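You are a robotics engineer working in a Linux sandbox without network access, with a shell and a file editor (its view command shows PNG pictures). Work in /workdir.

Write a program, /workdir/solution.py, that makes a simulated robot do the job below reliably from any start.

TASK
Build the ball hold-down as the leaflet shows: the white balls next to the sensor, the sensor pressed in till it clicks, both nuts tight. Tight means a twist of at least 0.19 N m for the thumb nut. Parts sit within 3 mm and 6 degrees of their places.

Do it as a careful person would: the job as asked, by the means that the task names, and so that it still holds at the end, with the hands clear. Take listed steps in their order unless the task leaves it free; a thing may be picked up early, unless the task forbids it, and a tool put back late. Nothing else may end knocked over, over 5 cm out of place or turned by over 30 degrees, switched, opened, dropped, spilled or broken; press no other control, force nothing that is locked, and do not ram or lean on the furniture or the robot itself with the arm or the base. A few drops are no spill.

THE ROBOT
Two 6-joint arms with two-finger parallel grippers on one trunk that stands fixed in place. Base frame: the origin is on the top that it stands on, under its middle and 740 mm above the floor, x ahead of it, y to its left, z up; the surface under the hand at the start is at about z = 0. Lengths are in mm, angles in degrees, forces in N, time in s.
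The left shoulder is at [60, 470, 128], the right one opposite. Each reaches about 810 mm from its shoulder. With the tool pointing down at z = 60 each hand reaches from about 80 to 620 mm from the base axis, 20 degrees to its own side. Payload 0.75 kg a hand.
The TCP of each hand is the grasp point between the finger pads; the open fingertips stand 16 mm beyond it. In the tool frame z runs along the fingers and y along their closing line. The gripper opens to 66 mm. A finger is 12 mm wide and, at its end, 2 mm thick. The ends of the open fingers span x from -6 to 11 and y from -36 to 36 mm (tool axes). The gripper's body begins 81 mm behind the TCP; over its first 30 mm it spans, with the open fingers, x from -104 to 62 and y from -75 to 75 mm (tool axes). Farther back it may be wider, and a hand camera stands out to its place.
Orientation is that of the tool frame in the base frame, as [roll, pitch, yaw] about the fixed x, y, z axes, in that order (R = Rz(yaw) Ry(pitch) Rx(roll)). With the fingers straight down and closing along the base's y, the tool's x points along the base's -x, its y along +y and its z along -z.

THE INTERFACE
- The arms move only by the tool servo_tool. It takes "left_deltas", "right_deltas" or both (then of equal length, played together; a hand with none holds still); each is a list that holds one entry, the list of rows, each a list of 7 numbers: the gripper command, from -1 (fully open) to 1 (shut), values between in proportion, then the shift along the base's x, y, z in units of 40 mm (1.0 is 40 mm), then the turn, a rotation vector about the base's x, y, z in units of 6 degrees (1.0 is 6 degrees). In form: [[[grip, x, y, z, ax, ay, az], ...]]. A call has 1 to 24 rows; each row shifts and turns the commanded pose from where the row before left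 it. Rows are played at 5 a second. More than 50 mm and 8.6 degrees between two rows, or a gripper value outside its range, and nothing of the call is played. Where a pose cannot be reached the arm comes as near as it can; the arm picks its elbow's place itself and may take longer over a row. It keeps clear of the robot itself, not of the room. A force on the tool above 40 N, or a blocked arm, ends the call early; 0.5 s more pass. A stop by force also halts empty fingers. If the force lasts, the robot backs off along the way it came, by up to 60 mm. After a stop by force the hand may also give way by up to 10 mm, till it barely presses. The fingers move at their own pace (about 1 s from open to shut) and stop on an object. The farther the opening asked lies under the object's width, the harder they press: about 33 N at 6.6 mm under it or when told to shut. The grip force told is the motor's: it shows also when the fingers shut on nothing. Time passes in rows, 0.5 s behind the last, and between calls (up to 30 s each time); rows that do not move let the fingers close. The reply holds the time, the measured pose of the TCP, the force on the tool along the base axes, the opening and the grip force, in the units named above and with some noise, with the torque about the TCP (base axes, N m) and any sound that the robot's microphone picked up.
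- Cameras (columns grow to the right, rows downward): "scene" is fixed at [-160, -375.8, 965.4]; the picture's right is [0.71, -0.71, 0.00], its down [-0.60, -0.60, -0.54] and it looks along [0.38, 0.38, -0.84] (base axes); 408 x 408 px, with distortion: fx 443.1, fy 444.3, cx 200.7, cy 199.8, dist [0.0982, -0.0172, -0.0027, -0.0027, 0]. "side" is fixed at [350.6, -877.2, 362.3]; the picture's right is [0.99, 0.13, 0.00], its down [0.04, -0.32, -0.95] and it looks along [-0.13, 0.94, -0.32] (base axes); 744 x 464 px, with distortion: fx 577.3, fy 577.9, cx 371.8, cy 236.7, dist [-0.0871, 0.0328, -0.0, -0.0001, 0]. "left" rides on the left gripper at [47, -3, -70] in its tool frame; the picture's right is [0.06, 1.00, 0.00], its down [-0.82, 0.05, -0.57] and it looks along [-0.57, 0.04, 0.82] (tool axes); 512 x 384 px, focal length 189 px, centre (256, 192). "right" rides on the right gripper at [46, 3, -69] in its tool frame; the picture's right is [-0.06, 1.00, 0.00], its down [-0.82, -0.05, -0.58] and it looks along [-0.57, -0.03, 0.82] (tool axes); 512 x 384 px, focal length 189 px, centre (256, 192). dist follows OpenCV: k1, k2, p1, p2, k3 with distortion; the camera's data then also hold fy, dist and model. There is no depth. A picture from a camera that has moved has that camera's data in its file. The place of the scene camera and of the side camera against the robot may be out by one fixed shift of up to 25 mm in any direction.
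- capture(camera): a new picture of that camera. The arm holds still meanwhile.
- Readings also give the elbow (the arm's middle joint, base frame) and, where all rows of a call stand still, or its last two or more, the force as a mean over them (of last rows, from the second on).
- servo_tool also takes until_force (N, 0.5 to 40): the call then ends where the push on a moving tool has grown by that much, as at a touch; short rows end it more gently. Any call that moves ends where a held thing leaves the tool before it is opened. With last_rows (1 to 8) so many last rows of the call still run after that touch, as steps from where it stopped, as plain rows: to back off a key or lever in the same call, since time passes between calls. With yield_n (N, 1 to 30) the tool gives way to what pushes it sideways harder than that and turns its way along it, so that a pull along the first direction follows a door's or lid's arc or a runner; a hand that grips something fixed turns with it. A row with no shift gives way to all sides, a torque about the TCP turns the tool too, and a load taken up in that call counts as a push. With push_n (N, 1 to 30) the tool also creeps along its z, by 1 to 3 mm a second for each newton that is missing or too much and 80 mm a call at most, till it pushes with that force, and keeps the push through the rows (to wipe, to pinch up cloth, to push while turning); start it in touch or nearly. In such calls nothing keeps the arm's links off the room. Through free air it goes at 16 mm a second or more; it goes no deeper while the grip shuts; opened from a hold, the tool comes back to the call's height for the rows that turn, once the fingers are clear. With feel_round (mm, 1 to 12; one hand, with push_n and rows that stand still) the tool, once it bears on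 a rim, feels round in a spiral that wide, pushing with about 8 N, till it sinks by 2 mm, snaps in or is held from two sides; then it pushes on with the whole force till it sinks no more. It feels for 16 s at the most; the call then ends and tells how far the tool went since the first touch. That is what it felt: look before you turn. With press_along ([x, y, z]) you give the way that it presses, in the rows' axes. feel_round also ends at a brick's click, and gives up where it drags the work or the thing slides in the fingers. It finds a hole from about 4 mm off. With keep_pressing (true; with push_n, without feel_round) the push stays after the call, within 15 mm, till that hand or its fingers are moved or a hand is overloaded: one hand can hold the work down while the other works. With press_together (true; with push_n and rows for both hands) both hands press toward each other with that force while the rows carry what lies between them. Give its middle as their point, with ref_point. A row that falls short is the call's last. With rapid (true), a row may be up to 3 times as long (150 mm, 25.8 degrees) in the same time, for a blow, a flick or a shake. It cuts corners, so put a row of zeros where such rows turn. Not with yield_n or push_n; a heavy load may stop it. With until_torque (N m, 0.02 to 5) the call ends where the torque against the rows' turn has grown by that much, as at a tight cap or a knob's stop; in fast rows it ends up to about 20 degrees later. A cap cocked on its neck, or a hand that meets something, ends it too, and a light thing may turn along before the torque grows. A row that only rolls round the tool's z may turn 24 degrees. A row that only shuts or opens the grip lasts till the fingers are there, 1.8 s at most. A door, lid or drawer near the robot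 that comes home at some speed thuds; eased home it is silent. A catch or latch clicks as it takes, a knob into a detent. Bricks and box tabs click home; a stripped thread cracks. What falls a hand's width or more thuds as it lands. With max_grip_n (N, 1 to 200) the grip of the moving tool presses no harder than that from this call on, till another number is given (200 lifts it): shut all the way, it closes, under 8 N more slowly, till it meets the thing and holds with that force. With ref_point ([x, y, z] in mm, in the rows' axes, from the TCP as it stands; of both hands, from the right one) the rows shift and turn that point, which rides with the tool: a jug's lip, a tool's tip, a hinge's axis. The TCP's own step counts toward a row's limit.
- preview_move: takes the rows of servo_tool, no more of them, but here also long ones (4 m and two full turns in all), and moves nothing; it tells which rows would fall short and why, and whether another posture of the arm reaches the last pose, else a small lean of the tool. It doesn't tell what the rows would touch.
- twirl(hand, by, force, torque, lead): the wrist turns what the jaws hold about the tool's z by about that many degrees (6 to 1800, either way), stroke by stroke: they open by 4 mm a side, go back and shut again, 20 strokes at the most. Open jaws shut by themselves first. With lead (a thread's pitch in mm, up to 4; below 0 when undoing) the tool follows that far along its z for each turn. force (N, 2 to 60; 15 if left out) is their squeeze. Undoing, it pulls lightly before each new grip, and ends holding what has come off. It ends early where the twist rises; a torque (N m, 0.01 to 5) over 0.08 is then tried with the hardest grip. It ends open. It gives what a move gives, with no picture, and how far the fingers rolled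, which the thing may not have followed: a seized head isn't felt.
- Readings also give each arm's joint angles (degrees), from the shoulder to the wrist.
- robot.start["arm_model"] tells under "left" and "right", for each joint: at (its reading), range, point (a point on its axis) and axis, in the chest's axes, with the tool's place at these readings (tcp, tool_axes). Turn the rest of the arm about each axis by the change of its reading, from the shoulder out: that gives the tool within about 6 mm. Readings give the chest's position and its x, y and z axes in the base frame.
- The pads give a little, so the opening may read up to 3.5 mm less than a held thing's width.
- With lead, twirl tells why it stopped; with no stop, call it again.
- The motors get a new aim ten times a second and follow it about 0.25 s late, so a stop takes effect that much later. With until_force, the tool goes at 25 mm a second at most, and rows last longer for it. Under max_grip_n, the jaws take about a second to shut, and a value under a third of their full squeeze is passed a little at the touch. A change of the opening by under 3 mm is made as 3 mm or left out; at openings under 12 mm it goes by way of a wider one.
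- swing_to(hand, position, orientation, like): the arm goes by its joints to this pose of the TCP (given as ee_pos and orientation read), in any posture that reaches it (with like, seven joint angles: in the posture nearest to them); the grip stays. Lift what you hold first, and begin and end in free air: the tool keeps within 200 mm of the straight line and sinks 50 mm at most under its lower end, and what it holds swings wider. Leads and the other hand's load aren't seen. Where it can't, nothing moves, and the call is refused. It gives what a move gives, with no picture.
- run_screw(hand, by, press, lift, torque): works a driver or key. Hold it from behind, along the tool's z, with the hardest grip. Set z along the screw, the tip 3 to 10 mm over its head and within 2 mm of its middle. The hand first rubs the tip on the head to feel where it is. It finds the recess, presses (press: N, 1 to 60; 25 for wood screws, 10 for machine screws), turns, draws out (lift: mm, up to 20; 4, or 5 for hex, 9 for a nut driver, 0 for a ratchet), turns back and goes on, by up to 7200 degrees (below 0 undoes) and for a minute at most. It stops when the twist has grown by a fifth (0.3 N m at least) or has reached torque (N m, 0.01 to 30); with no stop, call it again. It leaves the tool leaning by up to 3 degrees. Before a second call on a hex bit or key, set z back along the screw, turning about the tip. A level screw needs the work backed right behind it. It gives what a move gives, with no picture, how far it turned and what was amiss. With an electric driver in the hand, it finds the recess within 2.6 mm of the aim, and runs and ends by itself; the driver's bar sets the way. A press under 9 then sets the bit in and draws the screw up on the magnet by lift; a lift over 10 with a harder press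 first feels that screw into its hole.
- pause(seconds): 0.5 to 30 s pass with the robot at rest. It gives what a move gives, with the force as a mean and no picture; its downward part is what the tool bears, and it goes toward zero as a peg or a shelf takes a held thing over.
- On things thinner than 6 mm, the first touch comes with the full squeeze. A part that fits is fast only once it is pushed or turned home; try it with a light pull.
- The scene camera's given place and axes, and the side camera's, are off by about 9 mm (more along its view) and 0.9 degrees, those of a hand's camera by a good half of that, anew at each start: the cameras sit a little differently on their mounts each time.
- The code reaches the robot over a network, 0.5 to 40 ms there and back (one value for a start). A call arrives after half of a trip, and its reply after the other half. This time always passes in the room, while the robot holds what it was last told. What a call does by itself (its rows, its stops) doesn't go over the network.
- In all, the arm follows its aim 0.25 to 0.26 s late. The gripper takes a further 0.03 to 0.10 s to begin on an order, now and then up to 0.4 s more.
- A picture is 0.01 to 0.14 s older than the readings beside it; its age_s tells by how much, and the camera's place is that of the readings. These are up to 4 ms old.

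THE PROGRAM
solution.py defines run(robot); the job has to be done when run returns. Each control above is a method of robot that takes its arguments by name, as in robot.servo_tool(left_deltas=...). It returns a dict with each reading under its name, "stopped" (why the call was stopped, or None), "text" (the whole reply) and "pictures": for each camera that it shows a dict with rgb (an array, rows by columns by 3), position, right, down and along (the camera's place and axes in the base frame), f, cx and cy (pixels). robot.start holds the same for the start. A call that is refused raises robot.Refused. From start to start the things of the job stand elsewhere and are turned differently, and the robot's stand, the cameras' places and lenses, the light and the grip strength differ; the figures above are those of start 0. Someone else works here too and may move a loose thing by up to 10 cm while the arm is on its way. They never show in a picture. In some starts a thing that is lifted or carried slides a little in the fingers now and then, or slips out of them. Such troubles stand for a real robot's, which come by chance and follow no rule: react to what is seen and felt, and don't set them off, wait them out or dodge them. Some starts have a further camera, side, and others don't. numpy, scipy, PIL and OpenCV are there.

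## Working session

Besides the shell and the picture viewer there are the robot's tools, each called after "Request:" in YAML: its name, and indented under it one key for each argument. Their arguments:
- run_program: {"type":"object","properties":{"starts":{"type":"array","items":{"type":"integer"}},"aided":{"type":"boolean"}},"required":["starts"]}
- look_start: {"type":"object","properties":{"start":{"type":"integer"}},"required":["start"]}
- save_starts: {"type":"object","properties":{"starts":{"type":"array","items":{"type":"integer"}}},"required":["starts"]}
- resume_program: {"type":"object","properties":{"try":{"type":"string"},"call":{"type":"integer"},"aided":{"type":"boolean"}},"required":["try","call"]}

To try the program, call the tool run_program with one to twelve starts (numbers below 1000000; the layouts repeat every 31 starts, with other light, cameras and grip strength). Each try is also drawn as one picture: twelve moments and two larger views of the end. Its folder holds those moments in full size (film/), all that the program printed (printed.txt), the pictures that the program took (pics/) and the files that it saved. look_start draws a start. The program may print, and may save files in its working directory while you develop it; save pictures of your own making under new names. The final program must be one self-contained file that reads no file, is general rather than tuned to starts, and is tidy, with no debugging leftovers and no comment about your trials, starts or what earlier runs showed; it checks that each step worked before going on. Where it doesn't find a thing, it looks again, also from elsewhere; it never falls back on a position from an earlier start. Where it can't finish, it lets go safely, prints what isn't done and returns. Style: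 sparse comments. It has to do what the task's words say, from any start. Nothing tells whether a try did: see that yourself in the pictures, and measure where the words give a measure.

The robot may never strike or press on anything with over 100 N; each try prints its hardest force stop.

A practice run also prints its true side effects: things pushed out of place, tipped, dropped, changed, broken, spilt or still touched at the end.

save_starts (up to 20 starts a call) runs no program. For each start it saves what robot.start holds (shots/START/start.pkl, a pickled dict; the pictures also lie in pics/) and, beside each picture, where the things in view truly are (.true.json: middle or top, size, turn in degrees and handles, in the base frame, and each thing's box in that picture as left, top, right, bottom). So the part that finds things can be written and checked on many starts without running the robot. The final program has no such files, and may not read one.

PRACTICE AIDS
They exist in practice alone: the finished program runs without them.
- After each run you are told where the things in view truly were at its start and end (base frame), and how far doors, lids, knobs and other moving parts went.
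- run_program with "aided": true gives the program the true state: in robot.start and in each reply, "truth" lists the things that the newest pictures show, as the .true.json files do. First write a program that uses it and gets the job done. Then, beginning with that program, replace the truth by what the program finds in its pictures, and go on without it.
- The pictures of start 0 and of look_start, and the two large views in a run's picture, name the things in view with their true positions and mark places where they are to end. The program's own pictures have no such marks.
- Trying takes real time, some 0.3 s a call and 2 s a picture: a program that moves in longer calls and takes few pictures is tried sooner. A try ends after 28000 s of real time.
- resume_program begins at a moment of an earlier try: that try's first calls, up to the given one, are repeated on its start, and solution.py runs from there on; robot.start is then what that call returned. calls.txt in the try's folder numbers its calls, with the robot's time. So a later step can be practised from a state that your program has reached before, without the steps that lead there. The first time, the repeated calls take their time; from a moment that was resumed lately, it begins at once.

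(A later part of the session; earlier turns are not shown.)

View /workdir/v/a.png

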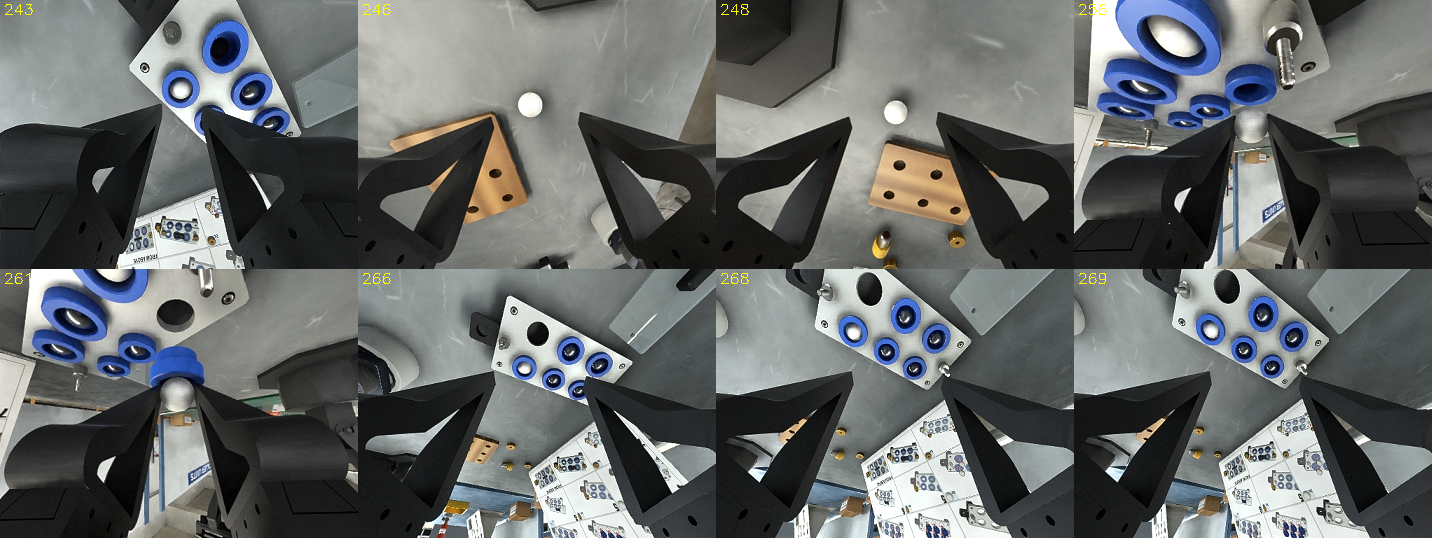

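```bash
cd /workdir; wc -l src/m*.py; cat build.sh; cat src/m1_arm.py
```

```text
   309 src/m1_arm.py
   317 src/m2_view.py
   323 src/m3_parts.py
   134 src/m4_stray.py
   217 src/m5_plan.py
   126 src/m6_setup.py
   381 src/m7_handle.py
   375 src/m8_job.py
  2182 total
#!/bin/bash
# usage: build.sh [tail files]; no args = final program (lines ending in #dev are dropped)
cd /workdir/src
if [ $# = 0 ]; then cat m[0-9]_*.py | grep -v '#dev$' > ../solution.py; else cat m[0-9]_*.py dev.py "$@" > ../solution.py; fi
python -m py_compile ../solution.py && wc -l ../solution.py
"""Builds the ball hold-down: cups, steel balls, white balls, sensor, cover, nuts.

Lengths are in mm and angles in radians. Both arms are first calibrated on the
carrier; after that, every pose is a true pose in the base frame.
"""
from dataclasses import dataclass, replace
from functools import lru_cache, partial
from itertools import product

import cv2
import numpy as np
from scipy.ndimage import map_coordinates
from scipy.optimize import least_squares
from scipy.spatial.transform import Rotation

DEG = np.pi / 180
UP = np.array([0., 0., 1.])


class Trouble(Exception):
    """A step did not work out."""


class DeadEnd(Trouble):
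    """Nothing could even be tried."""


# ---------------------------------------------------------------- geometry

def turn(axis, angle):
    angle = np.asarray(angle, float)
    i, j = (axis + 1) % 3, (axis + 2) % 3
    R = np.zeros(angle.shape + (3, 3))
    R[..., axis, axis] = 1
    R[..., i, i] = R[..., j, j] = np.cos(angle)
    R[..., j, i] = np.sin(angle)
    R[..., i, j] = -R[..., j, i]
    return R


def exp_rot(w):
    return cv2.Rodrigues(np.asarray(w, float))[0]


def log_rot(R):
    return Rotation.from_matrix(R).as_rotvec()


def flip(R):
    return np.swapaxes(R, -1, -2)


def wrap(angle):
    return (angle + np.pi) % (2 * np.pi) - np.pi


def norm(v):
    return np.linalg.norm(v, axis=-1)


def at(xy, z):
    return np.array([xy[0], xy[1], z], float)


def ring(radius, z=0., count=24):
    a = np.arange(count) * 2 * np.pi / count
    return np.c_[radius * np.cos(a), radius * np.sin(a), np.full(count, float(z))]


def lattice(*axes):
    return np.stack(np.meshgrid(*axes, indexing="ij"), -1).reshape(-1, len(axes)).astype(float)


def attitude(yaw, tilt=0., side=0.):
    """Fingers down, the camera looking along yaw; tilt swings the fingers that way."""
    return turn(2, yaw) @ turn(0, side) @ turn(1, -np.asarray(tilt)) @ np.diag([-1., 1., -1.])


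# ---------------------------------------------------------------- arms

FINGERTIP = 16.
OPEN = 66.
FRICTION = np.array([[.27, .19, .52, .13, .1, .33], [0, .48, 0, 0, 0, 0]]) * DEG
SAG = np.array([[0, .2, .7, 0, -.35, 0], [0, .9, 0, 0, 0, 0]]) * DEG
TOOL_IN_WRIST = np.array([[0., 0., 1.], [0., 1., 0.], [-1., 0., 0.]])


class Arm:
    """One arm. q holds the true joint angles (readings plus offsets), command those that the motors
    were given, and meant those that the command stands for, once sag and slack are taken off."""
    lost = clicked = False

    def __init__(self, robot, name):
        self.robot, self.name = robot, name
        model = robot.start["arm_model"][name]
        points = np.array(model["point"], float)
        self.side = np.sign(points[1, 1])
        self.shoulder = points[1] + robot.start["chest position"]
        self.upper = norm(points[3] - points[1])
        self.fore = norm(points[5] - points[3])
        self.hand = norm(np.array(model["tcp"]) - points[5])
        self.crank = np.arccos((points[3, 2] - points[1, 2]) / self.upper) - model["at"][1] * DEG
        self.limits = np.delete(model["range"], 2, 0) * DEG + [4 * DEG, -4 * DEG]
        self.limits[2] = self.crank + 13 * DEG, 148.5 * DEG
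        self.offset = np.zeros(6)
        self.slack = np.zeros(6)
        self.opening = OPEN
        self.mishaps, self.tints = [], []
        self.note(robot.start)
        self.meant = self.q
        square = Rotation.from_euler("xyz", np.round(robot.start[name + "_orientation"], -1), degrees=True)
        self.command = self.ik(self.fk(self.q - self.by_load(SAG, self.q))[0], square.as_matrix())

        picture = robot.start["pictures"][name]
        p, R = self.pose()
        self.drawn_mount = np.array([47.3, -2.83 * self.side, -70.]), R.T @ camera_axes(picture)
        self.camera_bias = picture["position"] - p - R @ self.drawn_mount[0]
        self.mount = self.drawn_mount

    def fk(self, q):
        q = np.moveaxis(np.asarray(q, float), -1, 0)
        waist = turn(2, q[0])
        upper = waist @ turn(1, q[1] + self.crank)
        fore = waist @ turn(1, q[1] + q[2] - np.pi / 2)
        hand = fore @ turn(0, q[3]) @ turn(1, q[4]) @ turn(0, q[5])
        p = self.shoulder + self.upper * upper[..., 2] + self.fore * fore[..., 0] + self.hand * hand[..., 0]
        return p, hand @ TOOL_IN_WRIST

    def ik(self, p, R):
        w = p - self.hand * R[..., 2] - self.shoulder
        waist = np.arctan2(w[..., 1], w[..., 0])
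        cosine = (norm(w) ** 2 - self.upper ** 2 - self.fore ** 2) / (2 * self.upper * self.fore)
        bend = np.arccos(np.clip(cosine, -1, 1))
        lean = np.arctan2(norm(w[..., :2]), w[..., 2]) - np.arctan2(
            self.fore * np.sin(bend), self.upper + self.fore * np.cos(bend))
        M = flip(turn(2, waist) @ turn(1, lean + bend - np.pi / 2)) @ R @ TOOL_IN_WRIST.T
        return np.stack([waist, lean - self.crank, bend + self.crank, np.arctan2(M[..., 1, 0], -M[..., 2, 0]),
                         np.arccos(np.clip(M[..., 0, 0], -1, 1)), np.arctan2(M[..., 0, 1], M[..., 0, 2])], -1)

    def allowed(self, q):
        reading = q - self.offset
        inside = ((reading > self.limits[:, 0]) & (reading < self.limits[:, 1])).all(-1)
        return inside & (q[..., 2] > self.crank + 8 * DEG) & (abs(q[..., 3]) < 80 * DEG) & (q[..., 4] > 15 * DEG)

    def pose(self):
        return self.fk(self.q)

    def bearing(self, p):
        return np.arctan2(p[1] - self.shoulder[1], p[0] - self.shoulder[0])

    def near_base(self, p):
        return norm((p - self.shoulder)[:2]) < 190

    def way_up(self, p, R):
        """Straight up; close to the arm's own base, back along the fingers."""
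        return R[..., 2] / R[..., 2:, 2] if self.near_base(p) else UP + 0 * R[..., 2]

    def meets_itself(self, poses):
        """Asks the robot whether it would meet its own body at these joint angles."""
        p, R = self.fk(poses)
        if not self.near_base(p[-1]):
            return False
        out = turn(2, poses[-1][0])[:, 0]
        aims = self.ik(np.vstack([p[0] + 90 * out + 30 * UP, p - 2 * out]), R[np.r_[0, :len(R)]])
        aims = aims - self.offset - self.by_load(SAG, aims)
        rows = self.rows(np.vstack([np.linspace(self.command, aims[0], 5), aims[1:]]))
        return "fall short" in self.robot.preview_move(**{self.name + "_deltas": [rows]})["text"]

    def note(self, reply):
        self.reply = reply
        R = Rotation.from_euler("xyz", reply[self.name + "_orientation"], degrees=True).as_matrix()
        self.q = self.ik(np.array(reply[self.name + "_ee_pos"], float), R) + self.offset
        self.width = reply[self.name + "_gripper_width"]
        self.force = np.array(reply[self.name + "_wrist_force"], float)  #dev
        self.clicked |= any(word in str(reply.get("heard")) for word in ("snap", "click"))
        self.twist = -np.array(reply[self.name + "_ft_torque"], float) @ R[:, 2]

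    def recalibrate(self, x):
        self.q, self.meant = self.q - self.offset + x[:6], self.meant - self.offset + x[:6]
        self.offset = x[:6].copy()
        self.mount = self.drawn_mount[0] + x[6:9], self.drawn_mount[1] @ exp_rot(x[9:12])

    def by_load(self, table, q):
        load = np.sin(q[..., 1] + self.crank) + .6 * np.sin(q[..., 1] + q[..., 2])
        return table[0] + table[1] * load[..., None]

    def rows(self, aims):
        p, R = self.fk(aims)
        steps = np.c_[np.diff(p, axis=0) / 40, log_rot(R[1:] @ flip(R[:-1])) / (6 * DEG)]
        return np.c_[np.full(len(steps), 1 - 2 * self.opening / OPEN), steps].tolist()

    def send(self, aims, **options):
        """Plays the steps between the given commanded joint angles. Tells whether they all ran."""
        aims = np.array(aims) - self.by_load(SAG, np.array(aims))
        aims += self.command - aims[0]
        rows = self.rows(aims)
        for i in range(0, len(rows), 24):
            self.note(self.robot.servo_tool(**{self.name + "_deltas": [rows[i:i + 24]]}, **options))
            if self.reply["stopped"] or "out of reach" in self.reply["text"]:
                self.rebase()
                return False
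        self.command = aims[-1]
        return True

    def rebase(self):
        """After a stop the motors hold the pose that they have; the next free move tells their command."""
        self.meant, self.slack, self.lost = self.q, np.zeros(6), True
        self.command = self.q - self.offset - self.by_load(SAG, self.q)

    def follow(self, path, touching=False, **options):
        """Runs through joint angles, leading each joint by the play that its friction gives it.

        In free air, the next move makes up for most of what this one falls short by.
        """
        resting = (abs(np.array(path) - self.meant) <= .03 * DEG).all(0)
        aims, last, slack = [self.meant + self.slack], self.meant, np.where(resting, 0, self.slack)
        for q, band in zip(path, self.by_load(FRICTION, np.array(path))):
            moving = abs(q - last) > .03 * DEG
            slack = np.where(moving, np.sign(q - last) * band, slack)
            last = np.where(moving, q, last)
            aims.append(last + slack)
        if not self.send(aims + aims[-1:], **options):
            return False
        self.slack = slack
        self.meant = last if touching else self.q - np.clip(.4 * (self.q - last), -.3 * DEG, .3 * DEG)
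        if self.lost and not touching and len(path) > 5:
            self.command, self.lost = self.q - self.offset - self.by_load(SAG, self.q) + slack, False
        return True

    def paced(self, path, pace=36.):
        """Spaces a dense path into rows that start and end gently."""
        p, R = self.fk(path)
        cost = np.maximum(norm(np.diff(p, axis=0)) / pace, norm(log_rot(R[1:] @ flip(R[:-1]))) / (min(6.5, pace / 2) * DEG))
        length = np.r_[0, np.cumsum(cost + 1e-9)]
        count = int(np.ceil(length[-1] + (1 if length[-1] > .5 else 0)))
        speed = np.minimum(1, np.minimum(np.arange(count) + 1, count - np.arange(count)) / 2)
        marks = np.cumsum(speed) / speed.sum() * length[-1]
        return np.array([np.interp(marks, length, path[:, j]) for j in range(6)]).T

    def straight(self, start, p, R=None):
        p0, R0 = self.fk(start)
        w = np.zeros(3) if R is None else log_rot(R @ R0.T)
        t = np.linspace(0, 1, 16)[:, None]
        path = self.ik(p0 + t * (p - p0), Rotation.from_rotvec(t * w).as_matrix() @ R0)
        path[:, 5] = np.unwrap(path[:, 5])
        return path

    def line(self, p, R=None, pace=25., **options):
        return self.follow(self.paced(self.straight(self.meant, p, R), pace), **options)

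    def point(self, local):
        p, R = self.pose()
        return p + R @ local

    def reach(self, p, R, tolerance=2., pace=25.):
        """Goes straight to a pose and corrects what the joints fall short by. Tells whether it got near."""
        free = self.line(p, R, pace)
        for attempt in range(6):
            here = self.pose()[0]
            if not free or norm(here - p) < tolerance + .4 * attempt:
                break
            free = self.follow([self.ik(p, R)]) and (norm(here - p) < 5 or norm(self.pose()[0] - here) > 1)
        return free and norm(self.pose()[0] - p) < tolerance + 3

    def swung(self, q, local, target):
        """The joint angles with which the wrist alone brings a point of the tool over the target."""
        p, R = self.fk(q + np.vstack([np.zeros(6), np.eye(6)[3:5] * 1e-3]))
        spots = (p + R @ local)[:, :2]
        return q + np.r_[0, 0, 0, np.linalg.solve((spots[1:] - spots[0]).T * 1e3, target[:2] - spots[0]), 0]

    def aim(self, local, target, tolerance=.7):
        for _ in range(5):
            if norm((self.point(local) - target)[:2]) < tolerance:
                break
            self.follow([np.r_[self.meant[:3], self.swung(self.q, local, target)[3:5], self.meant[5]]])

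    def grip(self, opening, **options):
        self.opening = opening
        self.send([self.q] * 2, **options)

    def holds(self, span):
        return abs(self.width - span + 1.5) < 4

    def roll(self, angle, pace=22., holding=False, **options):
        """Turns the last joint alone. Tells whether it got there."""
        count = int(np.ceil(abs(angle - self.meant[5]) / (pace * DEG) + 1e-6))
        aims = [np.r_[self.meant[:5], roll] for roll in np.linspace(self.meant[5], angle, count + 1)]
        if not self.send([self.meant + self.slack] + aims, **options):
            return False
        self.meant, self.slack = aims[-1] if holding else np.r_[self.q[:5], angle], np.zeros(6)
        return True

    def press(self, push):
        still = [[1 - 2 * self.opening / OPEN] + [0.] * 6] * 6
        self.note(self.robot.servo_tool(**{self.name + "_deltas": [still]}, push_n=push, press_along=[0, 0, -1]))
        self.rebase()

    def view_of(self, picture):
        R = camera_axes(picture) @ self.drawn_mount[1].T
        reading = self.ik(picture["position"] - self.camera_bias - R @ self.drawn_mount[0], R)
        return View(picture, self, reading)

    def capture(self):
        return self.view_of(self.robot.capture(camera=self.name)["pictures"][self.name])


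def camera_axes(picture):
    return Rotation.from_matrix(np.array([picture["right"], picture["down"], picture["along"]]).T).as_matrix()
```

```bash
cd /workdir; cat src/m7_handle.py
```

```text
# ---------------------------------------------------------------- picking up and putting down

YAWS = np.arange(-180, 180, 10) * DEG
BOTH_WAYS = np.array([0, np.pi])
STEEP_TILTS = np.array([-45, -40, -35, -20, 0, 20, 40, 45, 50, 55]) * DEG
HOVER = 50.
TIPS_BELOW = {"cup": 5.5, "steel": 6., "white": 6., "nut": 3., "sensor": 5., "cover": 8.}


@dataclass
class Goal:
    """Where a part's origin is to go, and the yaws and the lean that it is to have there."""
    p: np.ndarray
    ignore: tuple
    yaws: np.ndarray = None
    tilts: tuple = (0, 10, 20, 30, -12, -22, -32)
    lean: float = 0.
    place: np.ndarray = None
    hover: float = HOVER
    cost: float = 0.


@dataclass
class Plan:
    """A way to carry a part: its seat in the hand, the span that is gripped, the attitudes for picking and placing."""
    seat: np.ndarray = None
    span: float = None
    picks: np.ndarray = None
    places: np.ndarray = None
    rough: bool = False
    cost: float = 0.
    arm: Arm = None
    thing: Thing = None
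    goal: Goal = None

    @property
    def gripped(self):
        return self.arm.width > 8 if self.rough else self.arm.holds(self.span)


NO_PLAN = Plan(cost=np.inf)


def cost_of(plan):
    return plan.cost


def seat_for(kind, tilt, lean=0.):
    """Where in the tool's frame a part's origin is gripped."""
    below, sine = min(5., rest_height(kind, lean) - 2) if lean else TIPS_BELOW[kind], np.sin(tilt)
    return np.array([2.5 + 4 * sine, 0, FINGERTIP - (below - (5.5 - 4 * abs(sine)) * abs(sine)) / np.cos(tilt)])


def fan(yaws, tilts):
    return attitude(*lattice(np.atleast_1d(yaws), np.atleast_1d(tilts)).T)


def on_table(kind, spot, lean=0., yaws=None):
    return Goal(at(spot, rest_height(kind, lean)), ("table",), yaws, lean=lean)


def styles(thing, goal):
    """The ways to carry a part to a goal."""
    kind, span, yaws = thing.kind, WIDTH[thing.kind], YAWS if goal.yaws is None else goal.yaws
    if kind in BALLS:
        attitudes = fan(YAWS[::2], np.array([0, 15, 30, 42, -15]) * DEG)
        yield Plan(seat_for(kind, 0.), span, attitudes, attitudes)
    elif thing.upright and not goal.lean:
        for tilt in np.array(goal.tilts) * DEG:
            picks = thing.yaw + BOTH_WAYS if kind == "cover" else YAWS
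            yield Plan(seat_for(kind, tilt), span, fan(picks, tilt), fan(yaws, tilt))
    else:
        spins = thing.R @ turn(2, YAWS) @ thing.R.T
        for way, tilt in lattice(BOTH_WAYS, STEEP_TILTS):
            after = tilt - np.cos(way) * (thing.lean - goal.lean)
            if -51 * DEG < after < 56 * DEG:
                lower = min((tilt, thing.lean), (after, goal.lean), key=lambda end: rest_height(kind, end[1]))
                yield Plan(seat_for(kind, *lower), span, spins @ attitude(thing.yaw + way, tilt), fan(yaws + way, after))


def rough_styles(thing, goal):
    """Ways to draw a part out of a tight place, whichever way round the fingers meet it."""
    for yaw, tilt in lattice(YAWS[::2], [0, 20 * DEG, -20 * DEG]):
        across = BULK[thing.kind] @ thing.R.T @ attitude(yaw)[:, 1]
        seat = seat_for(thing.kind, tilt, thing.lean) - [0, (across.min() + across.max()) / 2, 0]
        yield Plan(seat, np.ptp(across), fan(yaw, tilt), fan(YAWS[::3], tilt), rough=True)


class Hands(Bench):
    """Carries parts about. held is the part in the busy arm's hand, with its pose in the tool's frame."""
    held = plan = None

    def stance(self, arm, p, attitudes, seat, opening, ignore, hover=HOVER):
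        """The cost and the attitude of the best way to have the seat at p."""
        heights = np.array([hover, 12, 0])[:, None, None] * arm.way_up(p, attitudes)
        q = arm.ik(p - attitudes @ seat + heights, np.broadcast_to(attitudes, (3,) + attitudes.shape))
        possible = arm.allowed(q).all(0)
        if not possible.any():
            return np.inf, None
        q, attitudes = q[:, possible], attitudes[possible]
        clear = self.room.clearance(arm, q, gripper_cloud(opening), ignore).min(0)
        tilt = np.arccos(np.clip(-attitudes[:, 2, 2], -1, 1)) / DEG
        stretch = np.maximum(50 - (q[1, :, 2] - arm.crank) / DEG, 0)
        cost = .15 * tilt + 30 / np.maximum(clear, .1) + .4 * stretch + 2 * abs(q[2, :, 3]) + .6 * abs(q[2, :, 5]) ** 2
        cost += sum(10 * (abs(q[2] - bad).max(-1) < 15 * DEG) for bad in arm.mishaps)
        for i in np.argsort(cost):
            if clear[i] >= 1 and not arm.meets_itself(q[:, i]):
                return cost[i], attitudes[i]
        return np.inf, None

    def pick_stance(self, plan):
        """Also gives how wide to open the fingers."""
        thing = plan.thing
        ignore = (thing, "table", "tray") if thing.kind in BALLS and thing.p[2] > 18 else (thing, "table")
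        for spare, risk in ((13, 0), (7, 30)):
            cost, R = self.stance(plan.arm, thing.p, plan.picks, plan.seat, plan.span + spare, ignore)
            if R is not None:
                break
        return cost + risk, R, plan.span + spare

    def place_stance(self, plan, seat):
        return self.stance(plan.arm, plan.goal.p, plan.places, seat, plan.span + 7, plan.goal.ignore, plan.goal.hover)

    def best_plan(self, things, goals, ways=styles):
        """The cheapest plan, with the one attitude to pick in."""
        best, placing, picking = NO_PLAN, {}, {}
        for arm, thing, (i, goal) in product(self.arms, things, enumerate(goals)):
            for j, style in enumerate(ways(thing, goal)):
                plan = replace(style, arm=arm, thing=thing, goal=goal)
                if (arm, thing, j) not in picking:
                    picking[arm, thing, j] = self.pick_stance(plan)
                cost, R, _ = picking[arm, thing, j]
                cost += goal.cost + 2 * (arm is not self.busy) + 3 * (thing.trust < 2)
                if cost < best.cost:
                    key = arm, i, j, (thing.kind == "cover" or not thing.upright) and thing
                    if key not in placing:
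                        placing[key] = self.place_stance(plan, plan.seat)[0]
                    best = min(best, replace(plan, cost=cost + placing[key], picks=R), key=cost_of)
        return best

    def check_hold(self):
        if not self.plan.gripped:
            raise Trouble("the %s is not in the hand" % NAMES[self.held.kind])

    def inspect_hold(self, view):
        """Measures how the part sits between the fingers."""
        p, R = view.tool
        held = Thing(self.held.kind, p + R @ self.held.p, R @ self.held.R)
        end_on = held.kind == "cup" and (view.C - held.p) @ held.R[:, 2] > np.cos(21 * DEG) * norm(view.C - held.p)

        def refit(slide, pivot, play):
            start = Thing(held.kind, held.p + slide * R[:, 2], exp_rot(pivot * DEG * R[:, 1]) @ held.R)
            return fit_thing(view, start, lambda x: (start.p + R @ x[:3], exp_rot(R @ x[3:]) @ start.R),
                             [2.5, 1, 1.5, .004, play, .01], (10, 6, 3, 2, 1.5))

        thing, fit = refit(0, 0, .004 if end_on else .08)
        mark("hand", x=fit.x, support=fit.support, held=vars(self.held))  #dev
        if fit.support < .65:
            thing, fit = max((refit(*start, .08) for start in product((0, 6), (0, -20, 20, -40, 40))),
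                             key=lambda found: found[0].score)
            log("refit", fit.support, (thing.p - held.p) @ R, np.arccos(thing.R[2, 2]) / DEG, truths(held.kind))  #dev
        if fit.support < .6:
            raise Trouble("the %s is not seen between the fingers" % NAMES[held.kind])
        self.held = Thing(held.kind, (thing.p - p) @ R, R.T @ thing.R)
        if thing.R[2, 2] < np.cos(18 * DEG):
            raise Trouble("the %s has turned between the fingers" % NAMES[held.kind])
        if held.kind == "nut" and self.held.p[2] > FINGERTIP + 1:
            raise Trouble("the nut hangs by its edge")

    def righted(self, R, share=1.):
        """The attitude near R in which the held part stands straight, or that share of the way there."""
        axis = R @ self.held.R[:, 2]
        return R @ turn(1, share * np.arctan2((np.cross(axis, UP) * R[..., 1]).sum(-1), axis[..., 2]))

    def sight(self, arm, q, thing):
        """A close picture of a loose part, and the part as that shows it."""
        expected = thing.p
        view = self.look_from(arm, q)
        self.room.update(view)
        if thing.stray:
            close = fit_stray([Patch(view, thing.kind, thing.p, self.room.others(thing))], thing, True)[0]
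            alike = True
        else:
            close = fit_standing(view, thing, (8, 5, 3, 2, 1.5), 4.)[0]
            alike = looks_like(view, close) and not (thing.kind == "nut" and collar_shows(view, close))
        mark("close", kind=thing.kind, upright=thing.upright, p=close.p, was=thing.p, support=close.score)  #dev
        if close.score > .5 and alike and norm((close.p - expected)[:2]) < 20:
            return view, close
        if norm(thing.p - expected) < 5:
            self.room.forget(thing)
            self.room.things += [replace(thing, doubtful=True)] * (thing.kind in DRUMS)
        raise Trouble("the %s is not where it was seen" % NAMES[thing.kind])

    def pinpoint(self, arm, q, thing):
        """Measures a part from q. A ball, on the table or the tray, takes two pictures to tell which."""
        rolled = [q + np.eye(6)[5] * angle for angle in (-1.1, 1.1) if thing.kind in BALLS]
        rolled = [r for r in rolled if arm.allowed(r) and self.room.clearance(arm, r, gripper_cloud(OPEN)) > 12
                  and not arm.meets_itself([r])]
        sights = [self.sight(arm, pose, thing) for pose in sorted(rolled, key=lambda r: abs(r[5] - arm.q[5]))[:1] + [q]]

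        def doubt(z):
            spots = [view.ground(view.project(close.p), z) for view, close in sights]
            return norm(spots[0] - spots[-1]) + .2 * abs(z - sights[-1][1].p[2])

        low = rest_height(thing.kind, thing.lean)
        view, close = sights[-1]
        mark("level", kind=thing.kind, doubts=[doubt(low), doubt(ON_TRAY)], count=len(sights))  #dev
        if thing.kind in BALLS:
            level = min(low, ON_TRAY, key=doubt)
        elif thing.stray:
            level = np.clip(close.p[2], thing.p[2] - 1, thing.p[2] + 1.5)
        else:
            level = low + TRAY_TOP * self.room.on_tray(view.ground(view.project(close.p), low + TRAY_TOP))
        thing.p, thing.R = view.ground(view.project(close.p), level), close.R

    def examine(self, thing):
        """Finds out how a doubtful part lies, from three sides that have a free line of sight."""
        choices = {arm: self.viewpoints(arm, thing.p, [170]) for arm in self.arms}
        if max(map(len, choices.values())) < 3:
            choices = {arm: self.viewpoints(arm, thing.p, [230, 290]) for arm in self.arms}
        arm = max(self.arms, key=lambda arm: len(choices[arm]) * (1 + (arm is self.busy)))
        q, chosen, arm.opening, found = choices[arm], [], OPEN, None
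        self.room.things = [other for other in self.room.things
                            if other is thing or not other.doubtful or norm(other.p - thing.p) > 32]
        if len(q):
            p, R = arm.fk(q)
            ways = p + R @ arm.mount[0] - thing.p
            ways /= norm(ways)[:, None]
            free = self.room.distance(thing.p + np.arange(15, 90, 10)[:, None] * ways[:, None], (thing, "table"))
            for _ in range(3):
                spread = norm(ways[:, None] - (ways[chosen] if chosen else ways.mean(0))).min(1)
                chosen.append(np.argmax(spread * np.clip(free / 10, .2, 1)))
            views = [self.look_from(arm, q[i]) for i in sorted(chosen, key=lambda i: q[i, 5])]
            found = find_stray(views, thing.kind, thing.p, self.room.others(thing))
        self.room.forget(thing)
        if found:
            self.room.admit(found)
        log("examined", thing.kind, thing.p, found and (found.p, round(found.lean / DEG), round(found.yaw / DEG)), truths(thing.kind))  #dev

    def clear_doubts(self, kind):
        for thing in list(self.room.things):
            if thing.kind == kind and thing.doubtful and thing in self.room.things:
                self.examine(thing)

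    def pick(self, plan):
        """Looks at the part from above, then takes it. Gives False if what it sees calls for a new plan."""
        arm, thing, R, name = plan.arm, plan.thing, plan.picks, NAMES[plan.thing.kind]
        arm.opening, planned = OPEN, replace(thing)
        arm.mishaps.append(arm.ik(thing.p - R @ plan.seat, R))
        self.pinpoint(arm, arm.ik(thing.p - R @ plan.seat + HOVER * arm.way_up(thing.p, R), R), thing)
        turned = wrap(thing.yaw - planned.yaw)
        turned = wrap(2 * turned) / 2 if thing.kind == "cover" else turned * (not thing.upright)
        R = turn(2, turned) @ R
        cost, _, opening = self.pick_stance(replace(plan, picks=R[None]))
        if abs(turned) > 25 * DEG or thing.upright != planned.upright or not np.isfinite(cost):
            return False
        p, up, arm.opening = thing.p - R @ plan.seat, arm.way_up(thing.p, R), opening
        arm.reach(p + (max(top for *_, top in thing.posts()) - thing.p[2] + 12) * up, R, 3.)
        thing.doubtful = thing.kind in DRUMS
        if not arm.reach(p, R, 1.8):
            raise Trouble("the fingers did not get down to the %s" % name)
        there, axes = arm.pose()
        arm.grip(0.)
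        if not plan.gripped:
            arm.grip(opening)
            raise Trouble("the fingers missed the %s" % name)
        arm.mishaps.pop()
        self.room.forget(thing)
        x, _, z = (thing.p - there) @ axes
        self.held, self.plan = Thing(thing.kind, np.array([x, plan.seat[1], z]), axes.T @ thing.R), plan
        arm.line(p + HOVER * up, R)
        self.check_hold()
        return True

    def carry(self, plan):
        """Brings the held part over its goal, and gives the tool's attitude for it."""
        arm, held = plan.arm, self.held
        cost, R = self.place_stance(plan, held.p)
        if not np.isfinite(cost):
            raise Trouble("there is no room to put the %s down" % NAMES[held.kind])
        self.travel(arm, arm.ik(plan.goal.p - R @ held.p + plan.goal.hover * UP, R), held.world(BULK[held.kind]))
        self.check_hold()
        return R

    def let_go(self, spare=7., lift=HOVER):
        self.busy.grip(max(self.busy.width, self.plan.span) + spare)
        self.held = None
        self.lift(self.busy, lift)

    def set_down(self, plan):
        arm, R = plan.arm, self.carry(plan)
        p = plan.goal.p - R @ self.held.p
        arm.reach(p + 9 * UP, R, 3.)
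        arm.line(p - 4 * UP, R, 5., touching=True)
        thing = Thing(self.held.kind, plan.goal.p, R @ self.held.R, trust=2)
        thing.R = leaning(thing.yaw, plan.goal.lean)
        thing.doubtful = plan.rough or not (thing.upright or (thing.kind == "sensor" and plan.goal.lean == LYING))
        self.let_go(14.)
        self.room.things.append(thing)
        return thing

    def empty_hand(self):
        """Raises the busy hand, and stands what it still holds on a free spot of the table."""
        arm, plan = self.busy, self.plan
        if not (self.held or arm.opening):
            arm.grip(arm.width + 10)
        self.lift(arm, max(0., 100 - arm.pose()[0][2]))
        if self.held:
            arm.grip(0.)
        if self.held and plan.gripped:
            kind = self.held.kind
            shares = [0.] if plan.goal.lean or kind in BALLS else [1., .6, .3, 0.]
            for share, spot in product(shares, self.free_spots(kind, arm.pose()[0])):
                aside = replace(plan, goal=on_table(kind, spot, plan.goal.lean), places=self.righted(plan.places, share))
                if np.isfinite(self.place_stance(aside, self.held.p)[0]):
                    self.set_down(aside).doubtful = kind in DRUMS
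                    return
            raise Trouble("there is no free spot for the %s" % NAMES[kind])
        self.held = None
        arm.grip(OPEN)

    def free_spots(self, kind, near, ignore=None):
        """Places with room for a part, the roomiest and nearest first."""
        X = lattice(np.arange(110, 471, 30), np.arange(-420, 421, 30), [HEIGHT[kind]])
        X = X[[not any(arm.near_base(p) for arm in self.arms) for p in X]]
        room = self.room.distance(X[:, None] * [1, 1, 0] + 8 * UP, (ignore, "table"))
        wanted = 120 if kind == "cover" else 42
        cost = norm(X - near) / 60 + 300 / np.maximum(room - wanted + 12, 1)
        return X[room > wanted][np.argsort(cost[room > wanted])]

    def staging(self, thing, goals):
        """A plan that puts a part down where, or turned so that, it can be taken to one of the goals.

        Failing that, one that turns it part of the way, or just moves it to where there is more room.
        """
        kind, best = thing.kind, NO_PLAN
        on_the_way = self.free_spots(kind, (thing.p + 2 * goals[0].p) / 3, thing)
        for first in range(0, 60, 6):
            stands = [replace(on_table(kind, spot, 0., yaw + BOTH_WAYS if kind == "cover" else None),
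                              cost=self.best_plan([Thing(kind, spot, turn(2, yaw), trust=2)], goals).cost)
                      for spot in on_the_way[first:first + 6] for yaw in (YAWS[18::3] if kind == "cover" else [0.])]
            best = self.best_plan([thing], stands)
            if best.arm:
                return best
        spots = self.free_spots(kind, thing.p, thing)
        if not thing.upright:
            best = self.best_plan([thing], [on_table(kind, spot) for spot in spots[:16]])
        for lean in (LYING, INVERTED):
            if not best.arm and thing.lean > lean - 64 * DEG:
                sideways = np.array([-115, 115]) * DEG
                best = self.best_plan([thing], [on_table(kind, spot, lean, self.arms[int(spot[1] < 0)].bearing(spot) + sideways)
                                                for spot in spots[:8]])
        if not best.arm and not thing.upright:
            best = self.best_plan([thing], [on_table(kind, spot, thing.lean) for spot in spots[:4]], rough_styles)
        return best

    def fetch(self, kind, goals):
        """Ends with a part of this kind in a hand that can take it to one of the goals. Gives that plan."""
        for _ in range(8):
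            self.clear_doubts(kind)
            things = [thing for thing in self.room.things if thing.kind == kind]
            things = [thing for thing in things if thing.stray][:1] or things
            if not things:
                raise DeadEnd("no %s is in sight" % NAMES[kind])
            aims = [replace(goal, ignore=goal.ignore + (things[0],) * things[0].stray) for goal in goals]
            plan = self.best_plan([thing for thing in things if thing.upright], aims)
            if plan.arm:
                if self.pick(plan):
                    return plan
                continue
            plan = min((self.staging(thing, aims) for thing in things), key=cost_of)
            if not plan.arm:
                for thing in things:
                    self.room.update(self.overlook(thing.p, 180.))
                    thing.doubtful = thing.stray
                break
            log("relay", kind, plan.arm.name, plan.thing.p, plan.goal.p, plan.goal.lean / DEG)  #dev
            if self.pick(plan):
                self.set_down(plan)
        raise DeadEnd("the %s cannot be brought to its place" % NAMES[kind])
```

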